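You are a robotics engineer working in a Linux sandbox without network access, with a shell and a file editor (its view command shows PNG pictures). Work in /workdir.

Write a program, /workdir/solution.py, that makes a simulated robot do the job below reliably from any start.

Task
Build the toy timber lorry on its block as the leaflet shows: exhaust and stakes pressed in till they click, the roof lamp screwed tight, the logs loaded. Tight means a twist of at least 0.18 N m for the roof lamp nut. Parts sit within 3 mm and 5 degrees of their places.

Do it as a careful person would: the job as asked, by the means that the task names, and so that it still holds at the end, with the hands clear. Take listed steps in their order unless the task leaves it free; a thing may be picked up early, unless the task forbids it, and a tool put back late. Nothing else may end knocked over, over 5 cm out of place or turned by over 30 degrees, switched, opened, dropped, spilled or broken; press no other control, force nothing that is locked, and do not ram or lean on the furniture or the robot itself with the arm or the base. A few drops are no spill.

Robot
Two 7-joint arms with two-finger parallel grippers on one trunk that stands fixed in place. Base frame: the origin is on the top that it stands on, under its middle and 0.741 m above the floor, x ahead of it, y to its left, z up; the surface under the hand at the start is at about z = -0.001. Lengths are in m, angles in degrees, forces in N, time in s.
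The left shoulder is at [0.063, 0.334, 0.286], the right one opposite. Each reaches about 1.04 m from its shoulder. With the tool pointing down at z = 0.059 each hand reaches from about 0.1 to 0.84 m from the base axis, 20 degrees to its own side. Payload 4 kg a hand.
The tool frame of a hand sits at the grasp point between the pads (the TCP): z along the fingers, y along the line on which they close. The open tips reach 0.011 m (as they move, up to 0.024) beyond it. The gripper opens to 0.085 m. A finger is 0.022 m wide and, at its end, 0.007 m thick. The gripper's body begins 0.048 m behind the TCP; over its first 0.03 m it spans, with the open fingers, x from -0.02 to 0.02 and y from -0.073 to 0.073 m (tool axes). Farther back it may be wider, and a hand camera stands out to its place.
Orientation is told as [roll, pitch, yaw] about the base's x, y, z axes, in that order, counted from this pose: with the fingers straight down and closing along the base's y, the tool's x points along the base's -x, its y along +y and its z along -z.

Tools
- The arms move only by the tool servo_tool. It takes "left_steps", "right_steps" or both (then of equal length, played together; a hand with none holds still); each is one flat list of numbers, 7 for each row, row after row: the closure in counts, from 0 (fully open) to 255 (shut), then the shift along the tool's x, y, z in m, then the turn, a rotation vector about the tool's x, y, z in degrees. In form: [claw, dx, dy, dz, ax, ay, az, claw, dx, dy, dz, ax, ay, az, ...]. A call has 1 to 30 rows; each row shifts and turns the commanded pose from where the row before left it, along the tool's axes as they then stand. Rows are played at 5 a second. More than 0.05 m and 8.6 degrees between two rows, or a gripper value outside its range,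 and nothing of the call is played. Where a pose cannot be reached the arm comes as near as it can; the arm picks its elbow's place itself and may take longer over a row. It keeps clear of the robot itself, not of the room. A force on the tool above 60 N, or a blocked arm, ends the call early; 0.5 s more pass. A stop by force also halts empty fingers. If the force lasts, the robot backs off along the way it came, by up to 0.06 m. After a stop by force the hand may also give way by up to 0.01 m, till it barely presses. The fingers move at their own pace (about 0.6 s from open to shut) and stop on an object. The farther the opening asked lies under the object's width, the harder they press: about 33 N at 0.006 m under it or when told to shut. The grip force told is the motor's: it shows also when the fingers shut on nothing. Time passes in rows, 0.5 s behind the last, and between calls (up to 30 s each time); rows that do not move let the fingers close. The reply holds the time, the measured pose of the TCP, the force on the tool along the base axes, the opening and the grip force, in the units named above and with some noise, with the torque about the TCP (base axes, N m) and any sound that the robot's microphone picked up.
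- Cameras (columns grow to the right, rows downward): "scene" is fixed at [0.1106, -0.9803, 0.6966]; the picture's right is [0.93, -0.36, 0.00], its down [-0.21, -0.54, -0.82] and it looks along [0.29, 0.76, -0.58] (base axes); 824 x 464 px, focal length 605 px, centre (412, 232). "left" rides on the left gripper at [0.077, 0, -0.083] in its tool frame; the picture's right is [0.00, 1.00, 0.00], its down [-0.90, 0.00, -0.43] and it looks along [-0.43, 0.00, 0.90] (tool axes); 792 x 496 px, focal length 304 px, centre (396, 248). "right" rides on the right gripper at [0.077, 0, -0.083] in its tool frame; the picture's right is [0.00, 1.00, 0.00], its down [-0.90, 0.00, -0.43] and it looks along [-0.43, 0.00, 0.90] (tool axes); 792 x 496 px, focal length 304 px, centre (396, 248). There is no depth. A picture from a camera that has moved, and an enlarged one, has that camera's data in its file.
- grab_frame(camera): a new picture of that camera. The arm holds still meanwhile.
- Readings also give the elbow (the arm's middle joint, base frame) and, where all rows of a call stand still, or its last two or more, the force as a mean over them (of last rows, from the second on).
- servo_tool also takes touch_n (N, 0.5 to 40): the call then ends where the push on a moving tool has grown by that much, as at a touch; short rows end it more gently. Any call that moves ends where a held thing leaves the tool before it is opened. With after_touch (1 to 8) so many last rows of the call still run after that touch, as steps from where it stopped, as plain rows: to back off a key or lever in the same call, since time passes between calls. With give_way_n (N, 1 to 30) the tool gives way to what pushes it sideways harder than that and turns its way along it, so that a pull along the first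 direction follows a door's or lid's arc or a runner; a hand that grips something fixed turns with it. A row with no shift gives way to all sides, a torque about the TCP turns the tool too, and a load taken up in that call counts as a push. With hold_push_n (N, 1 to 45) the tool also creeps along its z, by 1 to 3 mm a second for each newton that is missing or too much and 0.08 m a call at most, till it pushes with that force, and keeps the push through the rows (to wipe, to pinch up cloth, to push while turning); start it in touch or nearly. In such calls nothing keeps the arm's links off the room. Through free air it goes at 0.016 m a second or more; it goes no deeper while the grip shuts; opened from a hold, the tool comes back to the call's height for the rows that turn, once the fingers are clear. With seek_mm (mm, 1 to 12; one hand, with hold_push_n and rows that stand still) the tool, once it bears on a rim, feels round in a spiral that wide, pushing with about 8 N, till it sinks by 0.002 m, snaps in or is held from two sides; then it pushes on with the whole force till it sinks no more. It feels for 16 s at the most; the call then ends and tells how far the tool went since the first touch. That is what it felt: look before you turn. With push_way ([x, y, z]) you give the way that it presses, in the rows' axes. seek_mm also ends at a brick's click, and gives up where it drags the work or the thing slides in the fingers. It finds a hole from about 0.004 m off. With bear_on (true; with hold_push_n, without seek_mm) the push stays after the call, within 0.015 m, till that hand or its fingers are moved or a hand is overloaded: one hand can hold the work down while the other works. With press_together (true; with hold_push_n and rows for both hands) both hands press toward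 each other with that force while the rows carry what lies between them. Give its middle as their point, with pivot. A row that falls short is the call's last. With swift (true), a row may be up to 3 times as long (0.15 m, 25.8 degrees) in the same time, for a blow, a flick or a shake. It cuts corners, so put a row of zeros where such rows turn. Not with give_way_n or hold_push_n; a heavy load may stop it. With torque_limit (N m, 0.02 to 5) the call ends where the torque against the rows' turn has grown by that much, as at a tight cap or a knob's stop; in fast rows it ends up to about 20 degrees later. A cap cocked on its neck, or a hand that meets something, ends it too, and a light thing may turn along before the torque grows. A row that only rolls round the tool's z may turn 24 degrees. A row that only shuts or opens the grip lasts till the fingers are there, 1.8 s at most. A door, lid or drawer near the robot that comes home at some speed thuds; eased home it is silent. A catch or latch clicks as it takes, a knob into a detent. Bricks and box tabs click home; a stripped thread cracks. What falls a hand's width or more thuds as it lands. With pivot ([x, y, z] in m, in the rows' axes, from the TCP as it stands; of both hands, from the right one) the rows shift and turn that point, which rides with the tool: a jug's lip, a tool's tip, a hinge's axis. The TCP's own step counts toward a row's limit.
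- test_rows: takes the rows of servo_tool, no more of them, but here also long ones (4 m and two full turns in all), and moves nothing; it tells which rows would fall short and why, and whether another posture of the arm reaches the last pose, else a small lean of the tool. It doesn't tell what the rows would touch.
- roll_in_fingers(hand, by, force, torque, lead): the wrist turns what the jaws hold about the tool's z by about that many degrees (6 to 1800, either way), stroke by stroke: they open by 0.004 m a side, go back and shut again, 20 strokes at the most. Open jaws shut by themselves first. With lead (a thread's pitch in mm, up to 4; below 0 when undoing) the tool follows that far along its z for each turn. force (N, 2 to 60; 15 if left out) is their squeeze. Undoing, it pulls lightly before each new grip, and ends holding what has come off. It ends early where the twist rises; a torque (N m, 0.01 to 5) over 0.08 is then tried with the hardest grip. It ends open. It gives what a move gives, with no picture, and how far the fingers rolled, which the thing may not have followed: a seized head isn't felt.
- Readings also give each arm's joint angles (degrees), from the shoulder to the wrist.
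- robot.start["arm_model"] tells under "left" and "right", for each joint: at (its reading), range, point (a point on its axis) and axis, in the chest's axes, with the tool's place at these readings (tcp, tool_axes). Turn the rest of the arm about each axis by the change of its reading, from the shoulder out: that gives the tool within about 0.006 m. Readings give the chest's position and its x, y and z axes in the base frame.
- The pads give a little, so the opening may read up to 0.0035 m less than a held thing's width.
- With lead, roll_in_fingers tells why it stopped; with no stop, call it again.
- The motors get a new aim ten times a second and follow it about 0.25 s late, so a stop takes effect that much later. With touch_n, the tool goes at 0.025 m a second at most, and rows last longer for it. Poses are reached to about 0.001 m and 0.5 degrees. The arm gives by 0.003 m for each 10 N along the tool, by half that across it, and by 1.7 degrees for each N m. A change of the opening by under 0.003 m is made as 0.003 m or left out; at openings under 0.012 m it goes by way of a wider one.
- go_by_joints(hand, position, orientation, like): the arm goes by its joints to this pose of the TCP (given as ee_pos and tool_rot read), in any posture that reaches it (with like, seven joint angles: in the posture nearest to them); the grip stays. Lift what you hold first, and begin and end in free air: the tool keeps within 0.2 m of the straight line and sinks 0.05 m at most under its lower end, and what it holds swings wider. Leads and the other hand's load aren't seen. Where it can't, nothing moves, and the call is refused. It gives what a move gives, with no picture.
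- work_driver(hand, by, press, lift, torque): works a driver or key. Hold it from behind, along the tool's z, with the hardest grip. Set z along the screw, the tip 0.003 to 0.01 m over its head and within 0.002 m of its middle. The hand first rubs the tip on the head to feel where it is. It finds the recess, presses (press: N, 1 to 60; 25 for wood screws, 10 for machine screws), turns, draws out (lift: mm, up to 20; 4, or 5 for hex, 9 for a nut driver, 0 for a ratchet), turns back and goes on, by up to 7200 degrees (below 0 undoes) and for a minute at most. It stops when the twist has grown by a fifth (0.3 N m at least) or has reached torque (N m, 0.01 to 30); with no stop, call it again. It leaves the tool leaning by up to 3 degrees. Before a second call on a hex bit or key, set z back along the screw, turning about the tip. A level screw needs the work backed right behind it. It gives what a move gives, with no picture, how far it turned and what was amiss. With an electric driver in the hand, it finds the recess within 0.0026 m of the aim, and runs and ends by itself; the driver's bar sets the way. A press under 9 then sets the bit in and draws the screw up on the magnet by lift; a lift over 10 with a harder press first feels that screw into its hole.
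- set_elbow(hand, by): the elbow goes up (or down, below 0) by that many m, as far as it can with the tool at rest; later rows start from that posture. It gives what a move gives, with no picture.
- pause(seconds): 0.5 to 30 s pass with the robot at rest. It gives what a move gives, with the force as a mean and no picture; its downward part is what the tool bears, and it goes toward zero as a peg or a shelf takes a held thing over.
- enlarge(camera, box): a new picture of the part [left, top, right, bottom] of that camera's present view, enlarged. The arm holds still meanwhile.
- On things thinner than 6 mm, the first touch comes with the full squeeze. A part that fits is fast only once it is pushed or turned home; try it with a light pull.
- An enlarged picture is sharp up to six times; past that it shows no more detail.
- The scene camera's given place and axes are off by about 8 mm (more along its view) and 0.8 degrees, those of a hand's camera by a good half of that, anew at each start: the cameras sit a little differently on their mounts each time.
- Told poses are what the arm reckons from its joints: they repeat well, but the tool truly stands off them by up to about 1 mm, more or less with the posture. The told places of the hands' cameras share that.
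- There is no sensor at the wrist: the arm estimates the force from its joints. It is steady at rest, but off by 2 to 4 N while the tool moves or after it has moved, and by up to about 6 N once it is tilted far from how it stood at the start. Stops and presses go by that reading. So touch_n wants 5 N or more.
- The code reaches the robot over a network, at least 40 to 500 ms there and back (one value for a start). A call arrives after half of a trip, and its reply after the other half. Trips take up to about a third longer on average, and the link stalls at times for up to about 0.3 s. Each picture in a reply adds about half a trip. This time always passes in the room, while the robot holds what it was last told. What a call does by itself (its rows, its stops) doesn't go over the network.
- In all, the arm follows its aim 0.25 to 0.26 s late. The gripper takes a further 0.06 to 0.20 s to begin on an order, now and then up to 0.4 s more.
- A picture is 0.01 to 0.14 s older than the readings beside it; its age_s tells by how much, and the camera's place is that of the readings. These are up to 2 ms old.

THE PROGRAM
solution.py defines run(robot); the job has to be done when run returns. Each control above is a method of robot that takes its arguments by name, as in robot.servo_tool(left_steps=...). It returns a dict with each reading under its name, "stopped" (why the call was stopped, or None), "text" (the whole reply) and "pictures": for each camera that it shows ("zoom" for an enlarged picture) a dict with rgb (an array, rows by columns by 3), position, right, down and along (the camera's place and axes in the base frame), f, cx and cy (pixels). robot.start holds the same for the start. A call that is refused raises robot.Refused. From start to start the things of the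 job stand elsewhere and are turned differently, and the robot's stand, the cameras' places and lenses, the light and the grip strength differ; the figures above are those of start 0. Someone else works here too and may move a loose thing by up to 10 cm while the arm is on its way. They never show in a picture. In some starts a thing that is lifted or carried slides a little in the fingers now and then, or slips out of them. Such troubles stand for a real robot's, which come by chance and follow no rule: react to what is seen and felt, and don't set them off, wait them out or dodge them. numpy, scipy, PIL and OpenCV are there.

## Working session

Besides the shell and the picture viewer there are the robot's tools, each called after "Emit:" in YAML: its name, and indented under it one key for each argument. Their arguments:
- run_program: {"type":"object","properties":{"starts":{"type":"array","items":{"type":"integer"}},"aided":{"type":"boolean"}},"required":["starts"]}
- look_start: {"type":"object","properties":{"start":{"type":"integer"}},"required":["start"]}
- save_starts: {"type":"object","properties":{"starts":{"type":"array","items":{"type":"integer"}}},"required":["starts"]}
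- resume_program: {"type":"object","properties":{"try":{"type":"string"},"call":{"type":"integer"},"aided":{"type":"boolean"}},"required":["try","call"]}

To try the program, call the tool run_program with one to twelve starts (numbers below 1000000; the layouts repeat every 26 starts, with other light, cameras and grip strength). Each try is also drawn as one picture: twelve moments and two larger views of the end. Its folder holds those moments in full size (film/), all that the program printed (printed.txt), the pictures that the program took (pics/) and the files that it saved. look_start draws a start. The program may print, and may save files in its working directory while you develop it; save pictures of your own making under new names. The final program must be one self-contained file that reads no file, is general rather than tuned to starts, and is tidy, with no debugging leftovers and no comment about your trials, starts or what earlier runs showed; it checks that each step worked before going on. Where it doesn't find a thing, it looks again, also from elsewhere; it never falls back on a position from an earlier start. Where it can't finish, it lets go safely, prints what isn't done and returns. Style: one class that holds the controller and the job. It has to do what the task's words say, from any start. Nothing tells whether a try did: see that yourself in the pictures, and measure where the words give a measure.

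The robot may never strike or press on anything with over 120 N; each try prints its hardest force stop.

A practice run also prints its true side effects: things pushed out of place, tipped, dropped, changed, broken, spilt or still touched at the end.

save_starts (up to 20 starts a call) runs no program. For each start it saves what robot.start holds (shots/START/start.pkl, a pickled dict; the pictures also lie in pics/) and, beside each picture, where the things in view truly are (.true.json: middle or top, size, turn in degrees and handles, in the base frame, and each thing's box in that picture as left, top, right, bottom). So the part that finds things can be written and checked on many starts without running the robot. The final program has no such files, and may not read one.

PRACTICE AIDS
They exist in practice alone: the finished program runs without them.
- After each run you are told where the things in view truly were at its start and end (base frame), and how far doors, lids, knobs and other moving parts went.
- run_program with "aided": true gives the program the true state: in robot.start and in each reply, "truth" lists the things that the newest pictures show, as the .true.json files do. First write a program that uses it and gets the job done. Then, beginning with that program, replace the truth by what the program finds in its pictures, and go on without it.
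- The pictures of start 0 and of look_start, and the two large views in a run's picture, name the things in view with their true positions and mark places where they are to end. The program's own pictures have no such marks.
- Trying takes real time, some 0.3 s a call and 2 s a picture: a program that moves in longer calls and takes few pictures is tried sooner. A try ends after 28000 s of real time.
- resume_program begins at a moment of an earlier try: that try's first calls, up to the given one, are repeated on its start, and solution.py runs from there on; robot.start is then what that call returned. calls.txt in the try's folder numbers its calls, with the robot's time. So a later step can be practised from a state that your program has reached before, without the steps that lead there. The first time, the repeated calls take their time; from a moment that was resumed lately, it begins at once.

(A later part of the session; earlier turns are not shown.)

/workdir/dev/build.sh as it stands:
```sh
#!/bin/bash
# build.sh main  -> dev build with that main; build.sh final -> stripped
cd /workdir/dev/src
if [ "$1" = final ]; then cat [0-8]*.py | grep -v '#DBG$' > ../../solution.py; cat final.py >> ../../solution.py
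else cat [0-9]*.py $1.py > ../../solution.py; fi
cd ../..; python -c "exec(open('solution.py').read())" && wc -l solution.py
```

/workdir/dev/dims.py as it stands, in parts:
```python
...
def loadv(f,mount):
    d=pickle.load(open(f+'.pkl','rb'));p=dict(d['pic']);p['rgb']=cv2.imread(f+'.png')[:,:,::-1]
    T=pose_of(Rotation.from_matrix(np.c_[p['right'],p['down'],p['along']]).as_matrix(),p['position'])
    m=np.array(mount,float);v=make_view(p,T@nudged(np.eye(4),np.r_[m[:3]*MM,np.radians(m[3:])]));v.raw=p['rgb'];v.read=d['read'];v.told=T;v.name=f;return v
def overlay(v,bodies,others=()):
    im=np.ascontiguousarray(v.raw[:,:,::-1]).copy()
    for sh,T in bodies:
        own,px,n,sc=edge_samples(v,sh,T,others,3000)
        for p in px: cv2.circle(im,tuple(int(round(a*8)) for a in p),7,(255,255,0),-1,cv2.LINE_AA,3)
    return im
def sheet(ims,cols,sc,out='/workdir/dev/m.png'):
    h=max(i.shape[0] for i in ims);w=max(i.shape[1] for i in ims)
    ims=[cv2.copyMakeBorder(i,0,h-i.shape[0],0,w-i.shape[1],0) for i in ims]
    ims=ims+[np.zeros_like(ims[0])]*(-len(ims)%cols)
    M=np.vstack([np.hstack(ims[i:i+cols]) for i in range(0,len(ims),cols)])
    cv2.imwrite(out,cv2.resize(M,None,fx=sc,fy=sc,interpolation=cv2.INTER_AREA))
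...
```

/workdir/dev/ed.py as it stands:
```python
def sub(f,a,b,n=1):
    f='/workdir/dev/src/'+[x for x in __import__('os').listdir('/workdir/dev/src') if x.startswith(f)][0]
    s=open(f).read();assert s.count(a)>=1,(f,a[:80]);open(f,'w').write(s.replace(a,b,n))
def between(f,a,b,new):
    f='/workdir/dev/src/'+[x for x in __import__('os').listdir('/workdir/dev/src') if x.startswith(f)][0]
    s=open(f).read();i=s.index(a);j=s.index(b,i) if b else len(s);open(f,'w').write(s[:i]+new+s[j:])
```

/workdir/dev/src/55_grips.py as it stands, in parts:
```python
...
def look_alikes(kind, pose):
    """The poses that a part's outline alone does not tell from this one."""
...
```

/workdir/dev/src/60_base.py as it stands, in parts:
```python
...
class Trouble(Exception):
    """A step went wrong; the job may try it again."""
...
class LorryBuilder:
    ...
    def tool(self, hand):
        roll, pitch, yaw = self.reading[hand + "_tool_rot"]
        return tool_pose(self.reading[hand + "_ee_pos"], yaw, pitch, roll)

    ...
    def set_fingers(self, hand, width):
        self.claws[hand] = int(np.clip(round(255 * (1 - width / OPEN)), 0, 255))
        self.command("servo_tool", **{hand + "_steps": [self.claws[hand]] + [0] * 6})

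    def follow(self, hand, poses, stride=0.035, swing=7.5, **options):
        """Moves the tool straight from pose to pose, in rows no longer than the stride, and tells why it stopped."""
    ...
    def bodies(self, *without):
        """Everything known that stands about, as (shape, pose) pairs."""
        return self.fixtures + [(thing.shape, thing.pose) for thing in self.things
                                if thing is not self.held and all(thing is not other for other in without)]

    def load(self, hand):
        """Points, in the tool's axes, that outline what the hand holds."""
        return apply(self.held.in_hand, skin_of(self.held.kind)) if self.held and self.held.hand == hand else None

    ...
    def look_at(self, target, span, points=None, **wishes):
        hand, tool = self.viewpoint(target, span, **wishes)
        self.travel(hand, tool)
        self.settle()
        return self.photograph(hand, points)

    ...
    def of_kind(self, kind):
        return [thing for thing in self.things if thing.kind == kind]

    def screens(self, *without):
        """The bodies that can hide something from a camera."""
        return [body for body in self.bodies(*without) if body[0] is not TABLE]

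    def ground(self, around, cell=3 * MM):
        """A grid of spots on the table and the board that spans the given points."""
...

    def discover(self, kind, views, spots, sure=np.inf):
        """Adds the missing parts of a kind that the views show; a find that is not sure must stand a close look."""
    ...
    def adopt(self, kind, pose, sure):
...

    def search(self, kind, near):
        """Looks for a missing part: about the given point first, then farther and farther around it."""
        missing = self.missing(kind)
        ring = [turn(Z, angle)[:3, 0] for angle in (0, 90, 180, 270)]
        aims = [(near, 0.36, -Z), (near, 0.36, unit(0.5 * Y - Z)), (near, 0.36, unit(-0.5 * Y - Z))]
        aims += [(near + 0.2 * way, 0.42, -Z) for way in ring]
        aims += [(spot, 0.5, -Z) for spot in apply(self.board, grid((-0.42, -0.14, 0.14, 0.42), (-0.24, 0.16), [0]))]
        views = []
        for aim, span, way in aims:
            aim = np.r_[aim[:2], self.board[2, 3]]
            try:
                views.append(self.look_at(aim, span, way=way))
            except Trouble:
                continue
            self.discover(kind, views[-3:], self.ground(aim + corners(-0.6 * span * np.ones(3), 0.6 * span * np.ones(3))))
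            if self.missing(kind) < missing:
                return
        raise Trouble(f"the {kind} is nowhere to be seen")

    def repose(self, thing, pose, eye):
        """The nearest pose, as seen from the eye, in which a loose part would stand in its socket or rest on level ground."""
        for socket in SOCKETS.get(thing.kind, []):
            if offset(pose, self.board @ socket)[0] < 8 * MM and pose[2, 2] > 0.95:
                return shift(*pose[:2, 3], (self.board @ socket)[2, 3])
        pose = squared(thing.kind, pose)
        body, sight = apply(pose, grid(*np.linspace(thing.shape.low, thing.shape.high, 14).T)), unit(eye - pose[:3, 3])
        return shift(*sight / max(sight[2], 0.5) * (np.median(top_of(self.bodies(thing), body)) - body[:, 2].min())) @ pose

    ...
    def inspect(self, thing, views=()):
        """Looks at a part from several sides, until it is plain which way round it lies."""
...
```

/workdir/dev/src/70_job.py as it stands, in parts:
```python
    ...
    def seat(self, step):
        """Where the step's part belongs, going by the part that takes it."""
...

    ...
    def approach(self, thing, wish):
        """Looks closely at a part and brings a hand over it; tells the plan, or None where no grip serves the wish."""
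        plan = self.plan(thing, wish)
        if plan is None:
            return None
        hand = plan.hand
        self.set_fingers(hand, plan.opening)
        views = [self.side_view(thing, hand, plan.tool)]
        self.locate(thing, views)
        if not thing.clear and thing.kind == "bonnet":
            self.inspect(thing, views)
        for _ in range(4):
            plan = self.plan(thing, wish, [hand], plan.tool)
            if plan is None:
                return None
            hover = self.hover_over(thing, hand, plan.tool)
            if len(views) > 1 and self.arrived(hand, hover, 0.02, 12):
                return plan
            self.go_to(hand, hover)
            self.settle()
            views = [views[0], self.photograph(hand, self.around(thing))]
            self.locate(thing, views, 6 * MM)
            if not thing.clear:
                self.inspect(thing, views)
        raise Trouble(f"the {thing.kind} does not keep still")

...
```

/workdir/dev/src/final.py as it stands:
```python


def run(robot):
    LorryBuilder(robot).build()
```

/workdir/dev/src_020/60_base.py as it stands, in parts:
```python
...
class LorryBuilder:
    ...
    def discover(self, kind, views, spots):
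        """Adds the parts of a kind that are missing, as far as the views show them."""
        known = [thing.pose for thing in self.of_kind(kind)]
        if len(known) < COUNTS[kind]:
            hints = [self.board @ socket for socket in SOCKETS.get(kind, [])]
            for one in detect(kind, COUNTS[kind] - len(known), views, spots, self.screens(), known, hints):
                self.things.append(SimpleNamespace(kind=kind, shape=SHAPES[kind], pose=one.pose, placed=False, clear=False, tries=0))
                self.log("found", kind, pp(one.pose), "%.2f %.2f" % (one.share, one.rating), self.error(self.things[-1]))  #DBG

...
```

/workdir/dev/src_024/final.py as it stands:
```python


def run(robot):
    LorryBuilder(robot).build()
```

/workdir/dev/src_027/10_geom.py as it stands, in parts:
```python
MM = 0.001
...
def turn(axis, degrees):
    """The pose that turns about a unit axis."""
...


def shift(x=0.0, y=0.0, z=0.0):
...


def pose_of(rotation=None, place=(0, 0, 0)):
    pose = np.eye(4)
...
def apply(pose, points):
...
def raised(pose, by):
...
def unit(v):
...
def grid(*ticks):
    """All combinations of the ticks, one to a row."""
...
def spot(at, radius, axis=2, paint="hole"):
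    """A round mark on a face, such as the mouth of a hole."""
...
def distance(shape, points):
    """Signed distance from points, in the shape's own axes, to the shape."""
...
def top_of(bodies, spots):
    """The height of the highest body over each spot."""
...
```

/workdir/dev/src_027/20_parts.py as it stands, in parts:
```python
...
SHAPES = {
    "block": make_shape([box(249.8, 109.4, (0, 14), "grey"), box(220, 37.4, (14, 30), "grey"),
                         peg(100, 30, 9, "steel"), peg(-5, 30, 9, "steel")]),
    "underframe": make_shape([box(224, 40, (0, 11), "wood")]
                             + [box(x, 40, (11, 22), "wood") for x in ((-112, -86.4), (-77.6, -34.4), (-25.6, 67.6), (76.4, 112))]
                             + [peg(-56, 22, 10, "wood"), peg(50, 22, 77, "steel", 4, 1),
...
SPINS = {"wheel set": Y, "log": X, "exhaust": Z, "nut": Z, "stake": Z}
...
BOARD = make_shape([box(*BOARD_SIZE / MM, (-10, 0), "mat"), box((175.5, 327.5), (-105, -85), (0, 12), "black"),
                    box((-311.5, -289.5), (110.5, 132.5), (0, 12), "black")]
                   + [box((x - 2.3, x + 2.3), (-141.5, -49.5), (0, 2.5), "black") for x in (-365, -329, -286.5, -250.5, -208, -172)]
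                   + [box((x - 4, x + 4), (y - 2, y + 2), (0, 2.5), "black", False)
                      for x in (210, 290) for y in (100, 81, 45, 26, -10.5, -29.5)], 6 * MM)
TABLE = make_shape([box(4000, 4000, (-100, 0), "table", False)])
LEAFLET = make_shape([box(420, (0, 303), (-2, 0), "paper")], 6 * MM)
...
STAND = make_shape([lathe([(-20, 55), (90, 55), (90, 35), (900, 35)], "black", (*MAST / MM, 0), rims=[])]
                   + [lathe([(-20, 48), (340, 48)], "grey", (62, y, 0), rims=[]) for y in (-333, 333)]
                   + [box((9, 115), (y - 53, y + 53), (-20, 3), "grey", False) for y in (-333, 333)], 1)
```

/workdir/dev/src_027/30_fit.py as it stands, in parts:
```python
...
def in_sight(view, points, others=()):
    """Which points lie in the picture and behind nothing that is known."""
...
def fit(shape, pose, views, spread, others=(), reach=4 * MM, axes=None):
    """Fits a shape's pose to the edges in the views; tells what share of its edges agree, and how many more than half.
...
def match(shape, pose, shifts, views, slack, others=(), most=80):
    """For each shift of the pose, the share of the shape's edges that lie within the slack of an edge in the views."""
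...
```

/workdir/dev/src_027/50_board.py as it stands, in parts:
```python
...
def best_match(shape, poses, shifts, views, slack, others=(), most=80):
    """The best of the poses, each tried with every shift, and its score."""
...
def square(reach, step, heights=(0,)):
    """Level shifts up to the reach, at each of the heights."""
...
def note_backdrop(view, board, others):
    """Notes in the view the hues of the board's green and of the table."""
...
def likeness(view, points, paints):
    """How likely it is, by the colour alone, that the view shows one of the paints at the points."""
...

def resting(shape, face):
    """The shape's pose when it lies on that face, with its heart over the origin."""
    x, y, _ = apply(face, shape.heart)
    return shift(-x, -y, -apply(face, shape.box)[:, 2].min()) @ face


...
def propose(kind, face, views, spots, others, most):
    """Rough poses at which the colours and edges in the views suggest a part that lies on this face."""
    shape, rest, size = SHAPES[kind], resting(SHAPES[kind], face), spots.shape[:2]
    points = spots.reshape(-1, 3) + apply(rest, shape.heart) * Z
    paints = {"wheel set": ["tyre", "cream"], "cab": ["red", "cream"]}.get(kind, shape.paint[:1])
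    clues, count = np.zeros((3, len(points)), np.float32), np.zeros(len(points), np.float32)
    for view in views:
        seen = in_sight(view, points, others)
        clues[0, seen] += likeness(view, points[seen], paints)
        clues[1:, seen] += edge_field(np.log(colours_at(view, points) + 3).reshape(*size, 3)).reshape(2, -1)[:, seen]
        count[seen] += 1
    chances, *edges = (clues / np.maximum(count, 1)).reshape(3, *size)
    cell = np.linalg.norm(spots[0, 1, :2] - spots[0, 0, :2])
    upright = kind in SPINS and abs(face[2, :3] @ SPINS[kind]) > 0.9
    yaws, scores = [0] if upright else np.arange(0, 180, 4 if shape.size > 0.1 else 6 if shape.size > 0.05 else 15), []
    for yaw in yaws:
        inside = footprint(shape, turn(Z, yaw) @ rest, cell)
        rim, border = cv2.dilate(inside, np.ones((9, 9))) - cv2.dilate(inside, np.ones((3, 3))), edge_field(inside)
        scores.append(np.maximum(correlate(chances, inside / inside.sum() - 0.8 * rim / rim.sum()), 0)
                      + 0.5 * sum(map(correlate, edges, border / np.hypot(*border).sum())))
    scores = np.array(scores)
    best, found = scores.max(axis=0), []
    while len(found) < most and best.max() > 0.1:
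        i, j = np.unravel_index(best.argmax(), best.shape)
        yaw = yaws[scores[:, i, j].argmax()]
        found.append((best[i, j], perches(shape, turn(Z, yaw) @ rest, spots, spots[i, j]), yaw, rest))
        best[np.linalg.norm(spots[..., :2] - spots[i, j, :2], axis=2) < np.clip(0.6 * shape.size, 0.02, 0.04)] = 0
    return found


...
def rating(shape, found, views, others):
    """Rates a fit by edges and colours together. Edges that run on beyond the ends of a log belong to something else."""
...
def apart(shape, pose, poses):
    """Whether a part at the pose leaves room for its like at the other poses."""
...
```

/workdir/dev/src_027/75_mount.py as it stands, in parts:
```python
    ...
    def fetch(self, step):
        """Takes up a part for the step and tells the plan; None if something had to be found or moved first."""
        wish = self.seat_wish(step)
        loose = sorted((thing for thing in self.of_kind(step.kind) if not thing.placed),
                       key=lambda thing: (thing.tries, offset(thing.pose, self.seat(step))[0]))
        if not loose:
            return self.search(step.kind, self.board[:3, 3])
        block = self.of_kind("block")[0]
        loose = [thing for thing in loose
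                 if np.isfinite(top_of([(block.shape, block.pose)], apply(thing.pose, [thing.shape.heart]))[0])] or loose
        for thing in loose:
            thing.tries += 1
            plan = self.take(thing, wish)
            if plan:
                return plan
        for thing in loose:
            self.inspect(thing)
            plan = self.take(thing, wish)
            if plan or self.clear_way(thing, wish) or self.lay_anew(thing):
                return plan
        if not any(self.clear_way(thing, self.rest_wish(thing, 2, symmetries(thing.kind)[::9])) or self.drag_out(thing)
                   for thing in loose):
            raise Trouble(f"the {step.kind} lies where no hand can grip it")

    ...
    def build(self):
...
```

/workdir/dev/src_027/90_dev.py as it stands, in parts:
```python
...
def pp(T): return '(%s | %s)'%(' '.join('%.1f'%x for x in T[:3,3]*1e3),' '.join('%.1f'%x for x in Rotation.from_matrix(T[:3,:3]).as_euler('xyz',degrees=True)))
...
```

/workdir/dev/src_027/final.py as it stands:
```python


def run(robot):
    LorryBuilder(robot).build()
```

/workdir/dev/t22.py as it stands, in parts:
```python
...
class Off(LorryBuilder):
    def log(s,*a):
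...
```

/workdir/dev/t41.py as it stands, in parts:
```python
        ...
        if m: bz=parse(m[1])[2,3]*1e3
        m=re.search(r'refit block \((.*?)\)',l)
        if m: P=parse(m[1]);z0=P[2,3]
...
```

View /workdir/dev/m.png

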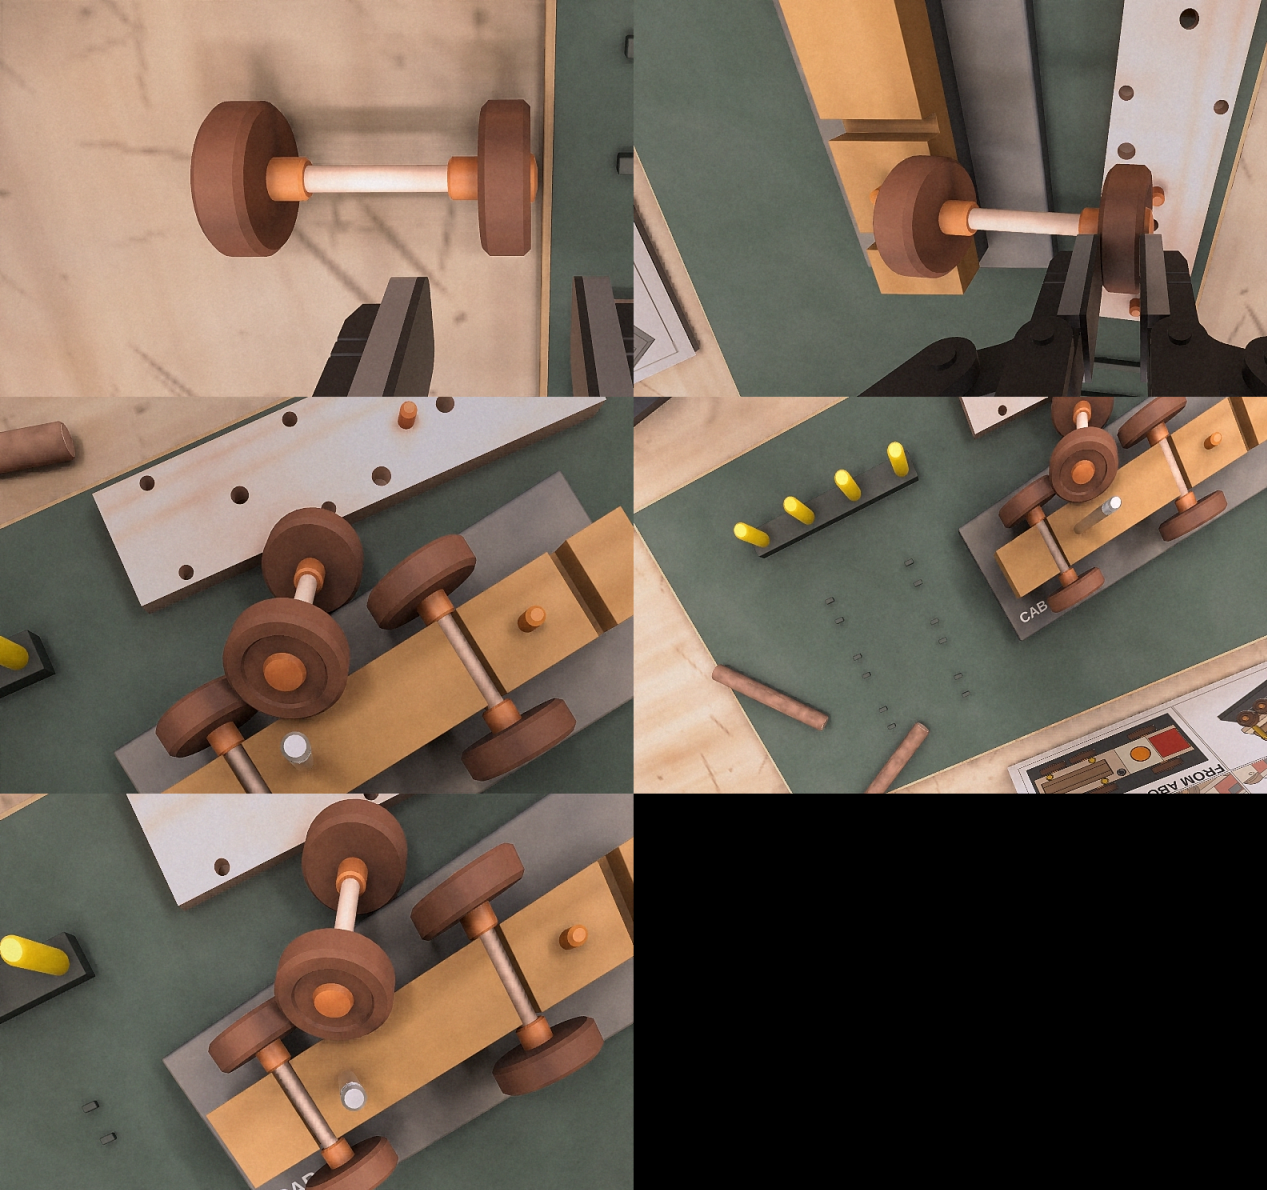

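```bash
cd /workdir/dev; cat lib.py; sed -n 1,30p t43.py; grep -c DROPPED ../runs/029*/log.txt | tr '\n' ' '; grep -h ' new ' ../runs/029*/log.txt | grep -v start53 | awk '{for(i=1;i<=NF;i++) if($i=="new" && $(i+3)>0.72) print $(i+1)}' | sort -n | head -8 | tr '\n' ' '; grep 'board (' ../runs/029_start53/log.txt; grep 'found\|refit block' ../runs/029_start53/log.txt | head -19 | cut -c1-100
```

```text
import sys,pickle,glob,os,time
exec(''.join(open(f).read() for f in sorted(glob.glob('/workdir/dev/src/[0-8]*.py'))))
np.set_printoptions(precision=2,suppress=True,linewidth=190)
def loadv(f):
    f=f[:-4] if f[-4:] in('.pkl','.png') else f
    d=pickle.load(open(f+'.pkl','rb'));p=dict(d['pic']);p['rgb']=cv2.imread(f+'.png')[:,:,::-1]
    v=make_view(p,d['camera'],[(hand_model(round(d['width']/MM)),d['tool'])]);v.raw=p['rgb'];v.d=d;v.tool=d['tool'];v.name=f;return v
def overlay(v,bodies,others=(),im=None,col=(255,255,0),r=7):
    im=np.ascontiguousarray(v.raw[:,:,::-1]).copy() if im is None else im
    for sh,T in bodies:
        own,px,n,sc=edge_samples(v,sh,T,others,3000)
        for p in px: cv2.circle(im,tuple(int(round(a*8)) for a in p),r,col,-1,cv2.LINE_AA,3)
    return im
def sheet(ims,cols,sc,out='/workdir/dev/m.png'):
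    h=max(i.shape[0] for i in ims);w=max(i.shape[1] for i in ims)
    ims=[cv2.copyMakeBorder(i,0,h-i.shape[0],0,w-i.shape[1],0) for i in ims]
    ims=ims+[np.zeros_like(ims[0])]*(-len(ims)%cols)
    M=np.vstack([np.hstack(ims[i:i+cols]) for i in range(0,len(ims),cols)])
    cv2.imwrite(out,cv2.resize(M,None,fx=sc,fy=sc,interpolation=cv2.INTER_AREA))
def tri(*obs):
    A=np.zeros((3,3));b=np.zeros(3)
    for v,px in obs:
        d=unit(rays_through(v,px));P=np.eye(3)-np.outer(d,d);A+=P;b+=P@v.camera[:3,3]
    return np.linalg.solve(A,b)
def rtool(r,h):
    a=r[h+'_tool_rot'];return tool_pose(r[h+'_ee_pos'],a[2],a[1],a[0])
def pp(T): return '%s %s'%((T[:3,3]*1e3).round(1),Rotation.from_matrix(T[:3,:3]).as_euler('xyz',degrees=True).round(1))
import json
NAMES={'building block':'block','lorry underframe':'underframe','lorry wheel set':'wheel set','lorry deck':'deck','lorry bonnet':'bonnet','lorry cab':'cab','roof lamp nut':'nut','exhaust stack':'exhaust','yellow log stake':'stake','toy log':'log'}
def shot_truth(s):
    seen={}
    for f in sorted(glob.glob(f'/workdir/shots/{s}/pics/*.true.json')):
        for t in json.load(open(f))['things']: seen[(t['name'],tuple(t['centre']))]=t
    return list(seen.values())
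def true_board(T):
    st=[t for t in T if 'stake' in t['name']];ex=[t for t in T if 'exhaust' in t['name']]
    if len(st)==4: R=turn(Z,st[0]['yaw']);return shift(*np.mean([t['centre'] for t in st],0))@R@shift(-.251,.095,-.027)
    return shift(*ex[0]['centre'])@turn(Z,ex[0]['yaw'])@shift(.3,-.122,-.040)
def survey_views(run): return [loadv(f) for f in sorted(glob.glob(run+'/v00[0-5].pkl'))]
def run_truth(run,s):
    T={(t['name'],tuple(t['centre'])):t for t in shot_truth(s%26)} if not os.path.exists(run+'/truth.pkl') else {}
    if os.path.exists(run+'/truth.pkl'): T={(t['name'],tuple(t['centre'])):t for t in pickle.load(open(run+'/truth.pkl','rb'))}
    return list(T.values())
def truth_pose(t):
    k=NAMES[t['name']];sh=SHAPES[k];R=turn(Z,t['yaw']+180)
    if k=='nut' and t['tilt']>60: R=R@turn(Y,t['tilt'])
    return k,shift(*t['centre'])@R@shift(*-sh.centre)
# orientation decisions on saved single views
from t22 import *
import re,warnings;warnings.filterwarnings('ignore',message='Gimbal')
def parse(s):
    a=[float(x) for x in s.replace('|',' ').split()];return pose_of(Rotation.from_euler('xyz',a[3:],degrees=True).as_matrix(),np.array(a[:3])*MM)
class O(Off):
    def log(s,*a): s.last=a
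    def error(s,*a): return ''
kinds=sys.argv[1].split(',');st=pickle.load(open('/workdir/shots/0/start.pkl','rb'));tot={}
for run in sys.argv[2:]:
    L=open(f'../runs/{run}/log.txt').read();m=re.search(r'\] board \((.*?)\)',L)
    if not m: continue
    b=O(SimpleNamespace(start=st));b.board=parse(m[1]);b.floor=[(BOARD,b.board),(TABLE,raised(b.board,-.01))];b.fixtures=[(STAND,np.eye(4)),(LEAFLET,b.board@shift(0,.193,-.004)@turn(X,60.4))]+b.floor
    clocks={f:pickle.load(open(f,'rb'))['read']['clock'] for f in glob.glob(f'../runs/{run}/v*.pkl')}
    for kind in kinds:
        for c,p in re.findall(r'\[\d+ (\d+)s c\d+\] refit %s \((.*?)\) share 0.[6-9]'%kind,L)[:3]:
            f=min(clocks,key=lambda f:abs(clocks[f]-int(c)));v=loadv(f);note_backdrop(v,b.board,b.fixtures[:2])
            T=[t for t in v.d['truth'] or [] if NAMES.get(t['name'])==kind]
            if not T or T[0]['tilt']>25: continue
            P=parse(p);true=truth_pose(T[0])[1]
            b.things=[SimpleNamespace(kind=k,shape=SHAPES[k],pose=Q,placed=False,clear=False) for k,Q in (truth_pose(t) for t in v.d['truth'] if t['name'] in NAMES and NAMES[t['name']]!=kind)]
            th=SimpleNamespace(kind=kind,shape=SHAPES[kind],pose=P,placed=False,clear=False);b.things.append(th)
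            ok=b.refit(th,[v]);right=offset(unspun(kind,th.pose,true),true)[1]<35
            key=(kind,bool(ok),bool(th.clear),bool(right));tot[key]=tot.get(key,0)+1
            if not ok or (th.clear and not right) or (not right and th.pose[2,2]<.8): print(f[8:-4],key,*b.last[3:],flush=True)
print('kind ok clear right',sorted(tot.items()))
../runs/029_start43/log.txt:0 ../runs/029_start44/log.txt:0 ../runs/029_start45/log.txt:0 ../runs/029_start46/log.txt:0 ../runs/029_start47/log.txt:1 ../runs/029_start48/log.txt:1 ../runs/029_start49/log.txt:2 ../runs/029_start50/log.txt:2 ../runs/029_start51/log.txt:0 ../runs/029_start52/log.txt:1 ../runs/029_start53/log.txt:1 ../runs/029_start57/log.txt:0 0.52 0.66 0.68 0.68 0.70 0.72 0.73 0.75 [37 90s c4] board (378.3 14.3 1.8 | 0.0 -0.0 -96.6) 0.9169313471171253 leaflet (-8.3 187.5 -3.2 | 60.3 -0.0 0.1) 0.9929169304095098
[37 90s c7] found block (375.7 -14.3 -0.3 | 0.4 -0.1 -88.2) True 
[37 90s c11] found deck (257.3 27.3 2.2 | -0.1 0.2 83.4) True 
[37 90s c14] found underframe (507.8 66.4 2.5 | -0.0 -0.0 78.7) True 
[37 90s c16] found bonnet (618.1 347.8 -9.2 | 1.3 -0.5 -21.4) True 
[37 90s c19] found cab (356.2 442.0 -1.1 | 0.7 -19.1 -102.2) True 
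[37 90s c21] found wheel set (185.4 207.9 16.5 | -0.6 5.5 83.9) True 
[37 90s c21] found wheel set (387.0 308.5 26.3 | -0.2 -1.5 174.0) True 
[37 90s c21] found wheel set (167.7 107.9 15.3 | -0.3 -0.3 37.9) True 
[37 90s c25] found log (361.4 -368.7 11.0 | -8.8 -0.4 32.7) True 
[37 90s c25] found log (480.0 -308.2 12.8 | -1.4 1.0 112.8) True 
[37 90s c25] found log (157.3 -137.5 0.2 | 15.1 0.4 70.0) True 
[37 90s c29] found nut (478.5 268.0 4.8 | 0.1 -1.6 3.5) True 
[37 90s c29] found stake (262.8 -158.5 4.1 | -0.1 0.0 -96.6) True 
[37 90s c29] found stake (257.1 -202.6 4.1 | -0.1 -0.0 -96.6) True 
[37 90s c29] found stake (252.7 -246.1 3.9 | -0.0 0.1 -96.6) True 
[37 90s c29] found stake (247.3 -290.2 3.9 | -0.1 -0.1 -96.6) True 
[37 90s c29] found exhaust (533.7 298.4 3.9 | 0.0 -0.2 -96.6) True 
[41 123s c30] refit block (374.9 -14.7 1.0 | 0.0 0.0 -88.2) share 0.93 new 0.94 rating 1.18 [(216, 0
[44 129s c30] refit block (375.7 -15.8 0.9 | 0.0 -0.0 -88.2) share 0.95 new 0.97 rating 1.20 [(446, 
```

```bash
cd /workdir/dev; grep -h -B3 DROPPED ../runs/02[4589]*/log.txt | grep 'DROPPED\|gripped\|in hand' | awk '/gripped/{t=$2} /DROPPED/{printf "%s ", $0; print ""}' | cut -d']' -f2- | tr '\n' ';' | cut -c1-1500; PYTHONPATH=. python - <<'E'
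from ed import *
sub('50','''def resting(shape''','''def main_paints(kind):
    return {"wheel set": ["tyre", "cream"], "cab": ["red", "cream"]}.get(kind, SHAPES[kind].paint[:1])


def resting(shape''')
sub('50','''    paints = {"wheel set": ["tyre", "cream"], "cab": ["red", "cream"]}.get(kind, shape.paint[:1])
''','')
sub('50','clues[0, seen] += likeness(view, points[seen], paints)','clues[0, seen] += likeness(view, points[seen], main_paints(kind))')
open('src/50_board.py','a').write('''

def tumbled(kind, views, spot, others):
    """Fits of a part that may lean any way on the things around a spot, the best first.

    For each of many attitudes, the colours tell where in space the part might be, and the edges choose among these places.
    """
    shape, cell, dice = SHAPES[kind], 5 * MM, np.random.default_rng(0)
    points = spot + grid(range(-32, 32), range(-32, 32), range(-2, 30)) * cell
    chances, count = np.zeros((2, len(points)), np.float32)
    for view in views:
        seen = in_sight(view, points, others)
        chances[seen] += likeness(view, points[seen], main_paints(kind))
        count[seen] += 1
    chances = np.pad((chances / np.maximum(count, 1.5)).reshape(64, 64, 32) ** 2, 32)
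    core = dice.uniform(shape.low, shape.high, (1000, 3))
    core = core[distance(shape, core) < -MM][:40] - shape.heart

    def placed(attitude):
        scores = sum(chances[i:i + 64, j:j + 64, k:k + 32] for i, j, k in np.round(attitude.apply(core) / cell).astype(int) + 32)
        best = np.argpartition(-scores.ravel(), (0, 150))[:150]
        pose = pose_of(attitude.as_matrix(), points[best[0]] - attitude.apply(shape.heart))
        scores = 0.5 * scores.ravel()[best] / len(core) + match(shape, pose, points[best] - points[best[0]], views, 4 * MM)
        return scores.max(), shift(*points[best[scores.argmax()]] - points[best[0]]) @ pose

    def ranked(attitudes):
        return [pose for _, pose in sorted(map(placed, attitudes), key=lambda pair: -pair[0])]

    fits = []
    for pose in ranked(Rotation.from_quat(dice.normal(size=(300 if kind in SPINS else 700, 4))))[:10]:
        for spread in (0.2, 0.1, 0.05):
            nudges = Rotation.from_rotvec(np.r_[np.zeros((1, 3)), dice.normal(0, spread, (15, 3))])
            pose = ranked(nudges * Rotation.from_matrix(pose[:3, :3]))[0]
        pose = best_match(shape, look_alikes(kind, pose), square(4 * MM, 2 * MM, np.arange(-2, 3) * 2 * MM), views, 2 * MM, others)[0]
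        fits.append(fit(shape, pose, views, [6 * MM] * 3 + [10] * 3, others))
        fits[-1].rating = rating(shape, fits[-1], views, others)
    return sorted(fits, key=lambda found: -found.rating)
''')
E
cat > t46.py <<'E'
# t46.py RUN clock0 clock1 KIND x y : tumbled search on saved views, scene from the log
from t22 import *
import re,warnings;warnings.filterwarnings('ignore',message='Gimbal')
def parse(s):
    a=[float(x) for x in s.replace('|',' ').split()];return pose_of(Rotation.from_euler('xyz',a[3:],degrees=True).as_matrix(),np.array(a[:3])*MM)
run,c0,c1,kind=sys.argv[1:5];L=open(f'../runs/{run}/log.txt').read()
b=Off(SimpleNamespace(start=pickle.load(open('/workdir/shots/0/start.pkl','rb'))));b.verbose=True;b.error=lambda *a:''
b.board=parse(re.search(r'\] board \((.*?)\)',L)[1]);b.floor=[(BOARD,b.board),(TABLE,raised(b.board,-.01))];b.fixtures=[(STAND,np.eye(4)),(LEAFLET,b.board@shift(0,.193,-.004)@turn(X,60.4))]+b.floor
N=lambda k,P,pl=False:b.things.append(SimpleNamespace(kind=k,shape=SHAPES[k],pose=P,placed=pl,clear=False,tries=0))
N('block',parse(re.findall(r'refit block \((.*?)\)',L)[-1]),True)
n=len([1 for c in re.findall(r'\[\d+ (\d+)s c\d+\] === STEP',L) if int(c)<float(c0)])-1
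for st in b.steps[:n]: N(st.kind,b.seat(st),True)
if n<5 and kind!='deck': N('deck',parse(re.search(r'found deck \((.*?)\)',L)[1]))
V=[loadv(f) for f in sorted(glob.glob(f'../runs/{run}/v*.pkl')) if float(c0)<=pickle.load(open(f,'rb'))['read']['clock']<=float(c1)][:3]
for v in V: note_backdrop(v,b.board,b.fixtures[:2])
t=time.time();F=tumbled(kind,V,np.r_[float(sys.argv[5]),float(sys.argv[6]),b.board[2,3]],b.screens());print('%.1fs'%(time.time()-t))
for f in F[:6]: print(pp(f.pose),'%.2f %.2f'%(f.share,f.rating))
sheet([overlay(v,[(SHAPES[kind],F[0].pose)],b.screens()) for v in V],3,.55)
E
python t46.py 029_start53 260 290 'wheel set' .336 .011
```

```text
 DROPPED exhaust [ 0.42  -0.011  0.127] ; DROPPED exhaust [ 0.444 -0.113  0.137] ; DROPPED stake [ 0.337 -0.317  0.111] ; DROPPED wheel set [ 0.314 -0.084  0.159] ; DROPPED deck [ 0.193 -0.274  0.069] ; DROPPED deck [ 0.25  -0.214  0.153] ; DROPPED log [ 0.242 -0.487  0.041] ; DROPPED log [ 0.482 -0.375  0.075] ; DROPPED log [ 0.381 -0.456  0.099] ; DROPPED cab [ 0.383 -0.153  0.213] ; DROPPED wheel set [0.105 0.18  0.068] ; DROPPED log [ 0.475 -0.132  0.073] ; DROPPED cab [0.524 0.207 0.078] ; DROPPED underframe [0.433 0.012 0.07 ] ; DROPPED wheel set [0.417 0.256 0.103] ; DROPPED stake [ 0.233 -0.072  0.144] ; DROPPED wheel set [0.197 0.266 0.103] ; DROPPED log [ 0.381 -0.341  0.05 ] ; DROPPED bonnet [0.243 0.137 0.089] ; DROPPED wheel set [0.336 0.011 0.153] ;
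10.1s
[289.1  24.   26.9] [-137.9   86.9   56.7] 0.18 0.34
[290.2  25.7  31.1] [  -5.6   47.8 -170.6] 0.16 0.33
[290.2  25.6  31. ] [  -5.5   46.9 -170.5] 0.16 0.32
[287.5  22.7  28.1] [ 51.9 -80.4 -35.3] 0.13 0.30
[274.   17.7  28.3] [-172.8  -42.5   40.9] 0.11 0.28
[289.9  35.   30.6] [ 89.6  72.5 102.1] 0.14 0.27
```

```bash
cd /workdir/dev; PYTHONPATH=. python - <<'E'
from ed import *
sub('50','''    for view in views:
        seen = in_sight(view, points, others)
        chances[seen] += likeness(view, points[seen], main_paints(kind))
''','''    alike = [body for body in others if np.isin(body[0].paint, main_paints(kind)).any()]
    for view in views:
        seen = in_sight(view, points, others)
        telling = in_sight(view, 2 * points[seen] - view.camera[:3, 3], alike)
        chances[seen] += likeness(view, points[seen], main_paints(kind)) * np.where(telling, 1, 0.4)
''')
sub('50','(0, 150))[:150]','(0, 400))[:400]')
E
python t46.py 029_start53 260 290 'wheel set' .336 .011;  python t46.py 029_start53 510 540 'wheel set' .378 .014
```

```text
13.2s
[321.  -34.   49.3] [-64.5 -43.3 106. ] 0.83 1.08
[321.  -34.   49.3] [  41.6   -8.5 -136.7] 0.82 1.07
[321.  -34.   49.3] [-52.4  34.   14.8] 0.82 1.07
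[321.  -34.   49.3] [-121.6  -39.5 -175.1] 0.82 1.07
[321.  -34.   49.3] [ 63.1  42.5 -76.1] 0.82 1.07
[321.  -34.   49.3] [136.8  16.2  36.2] 0.82 1.07
13.1s
[321.8 -34.2  50.1] [-130.8   29.1  -99.5] 0.83 1.08
[321.9 -34.1  50.6] [ 50.8  31.3 -96.4] 0.83 1.08
[321.9 -34.2  50.1] [138.4   4.9  46.8] 0.82 1.07
[321.9 -34.1  50.7] [-87.4 -48.4 137.7] 0.82 1.07
[323.8 -32.3  61.3] [122.6 -31.7  92.4] 0.73 0.98
[324.  -32.1  62.4] [-67.9 -39.2 110.2] 0.73 0.98
```

View /workdir/dev/m.png

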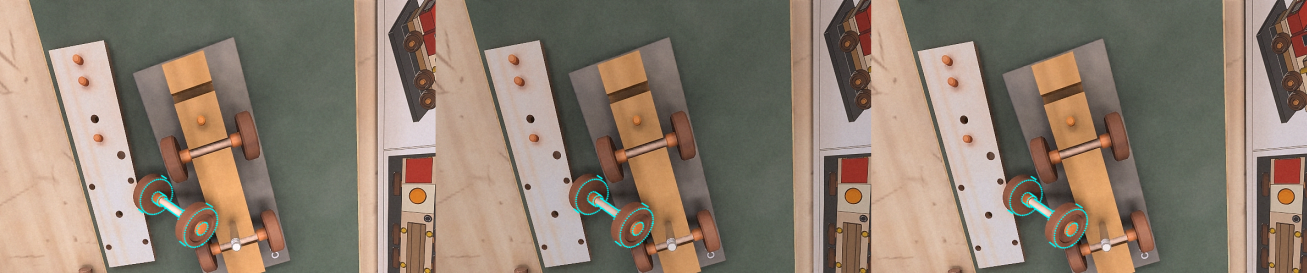

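```bash
cd /workdir/dev; PYTHONPATH=. python - <<'E'
from ed import *
between('60','''    def search(self''','''    def repose(''','''    def search(self, kind, near):
        """Looks for a missing part: about the given point from several sides first, then farther and farther around it."""
        missing = self.missing(kind)
        aims = [(near, 0.36, -Z)] + [(near, 0.36, unit(0.55 * turn(Z, angle)[:3, 0] - Z)) for angle in (0, 120, 240)]
        aims += [(near + 0.2 * turn(Z, angle)[:3, 0], 0.42, -Z) for angle in (0, 90, 180, 270)]
        aims += [(spot, 0.5, -Z) for spot in apply(self.board, grid((-0.42, -0.14, 0.14, 0.42), (-0.24, 0.16), [0]))]
        views = []
        for count, (aim, span, way) in enumerate(aims, 1):
            try:
                views.append(self.look_at(self.ground(np.array([aim, aim + MM]))[0, 0], span, way=way))
            except Trouble:
                continue
            self.discover(kind, views[-3:], self.ground(np.array([aim - 0.6 * span, aim + 0.6 * span])))
            if count == 4 and self.missing(kind) == missing:
                found = tumbled(kind, views, np.r_[near[:2], self.board[2, 3]], self.screens())
                if found.rating > 0.72:
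                    self.adopt(kind, found.pose, False)
            if self.missing(kind) < missing:
                return
        raise Trouble(f"the {kind} is nowhere to be seen")

''')
sub('60','''(np.median(top_of(self.bodies(thing), body)) - body[:, 2].min())) @ pose''','''(ground - body[:, 2].min())) @ pose''')
sub('60','''        return shift(*sight / max(sight[2], 0.5)''','''        ground = np.percentile(top_of(self.bodies(thing), body), 72)
        return shift(*sight / max(sight[2], 0.5)''')
sub('50','''    """Fits of a part that may lean any way on the things around a spot, the best first.''','''    """The best fit of a part that may lean any way on the things around a spot.''')
sub('50','''        fits[-1].rating = rating(shape, fits[-1], views, others)
    return sorted(fits, key=lambda found: -found.rating)''','''        fits[-1].rating = rating(shape, fits[-1], views, others) * apart(shape, fits[-1].pose, twins)
    return max(fits, key=lambda found: found.rating)''')
sub('50','''    fits = []
    for pose in ranked(''','''    fits, twins = [], [pose for other, pose in others if other is shape]
    for pose in ranked(''')
sub('70','''            plan = self.plan(thing, wish, [hand], plan.tool)
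            if plan is None:
                return None
''','''            near, plan = plan.tool, self.plan(thing, wish, [hand], plan.tool)
            if plan is None and len(views) == 1:
                self.inspect(thing, views)
                plan = self.plan(thing, wish, [hand], near)
            if plan is None:
                return None
''')
sub('75','''        if not loose:
            return self.search(step.kind, self.board[:3, 3])
        block = self.of_kind("block")[0]
''','''        block = self.of_kind("block")[0]
        if not loose:
            return self.search(step.kind, block.pose[:3, 3])
''')
E
sed -i 's/F=tumbled(\(.*\));print/F=[tumbled(\1)];print/' t46.py
cat > src/drop2.py <<'E'

class Dropper(Dev):
    """drops parts right over the lorry"""
    def __init__(s,robot):
        super().__init__(robot)
        s.rng=np.random.default_rng(int(abs(robot.start['pictures']['left']['f'])*1e3))
        s.todrop=set(s.rng.choice(POOL,NDROP,replace=False).tolist());s.log('WILL DROP',sorted(s.todrop))
    def sight_seat(s,hand,step,views):
        i=sum(bool(st.part) for st in s.steps)
        if i in s.todrop and (views or s.rng.random()<.6):
            s.todrop.discard(i)
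            s.follow(hand,[shift(*s.rng.normal(0,.008,2),.01)@s.tool(hand)])
            s.log('FORCED DROP',s.held.kind,pp(s.tool(hand)@s.held.in_hand))
            s.set_fingers(hand,s.held.width+.006);s.follow(hand,[raised(s.tool(hand),.05)]);s.set_fingers(hand,0)
        return super().sight_seat(hand,step,views)
NDROP,POOL=5,list(range(16))
def run(robot):
    b=Dropper(robot)
    try: b.build()
    except Exception:
        import traceback;b.log(traceback.format_exc());print('CRASH')
    finally: pickle.dump(list(b.truth.values()),open('truth.pkl','wb'))
E
./build.sh drop2
```

```text
2178 solution.py
```

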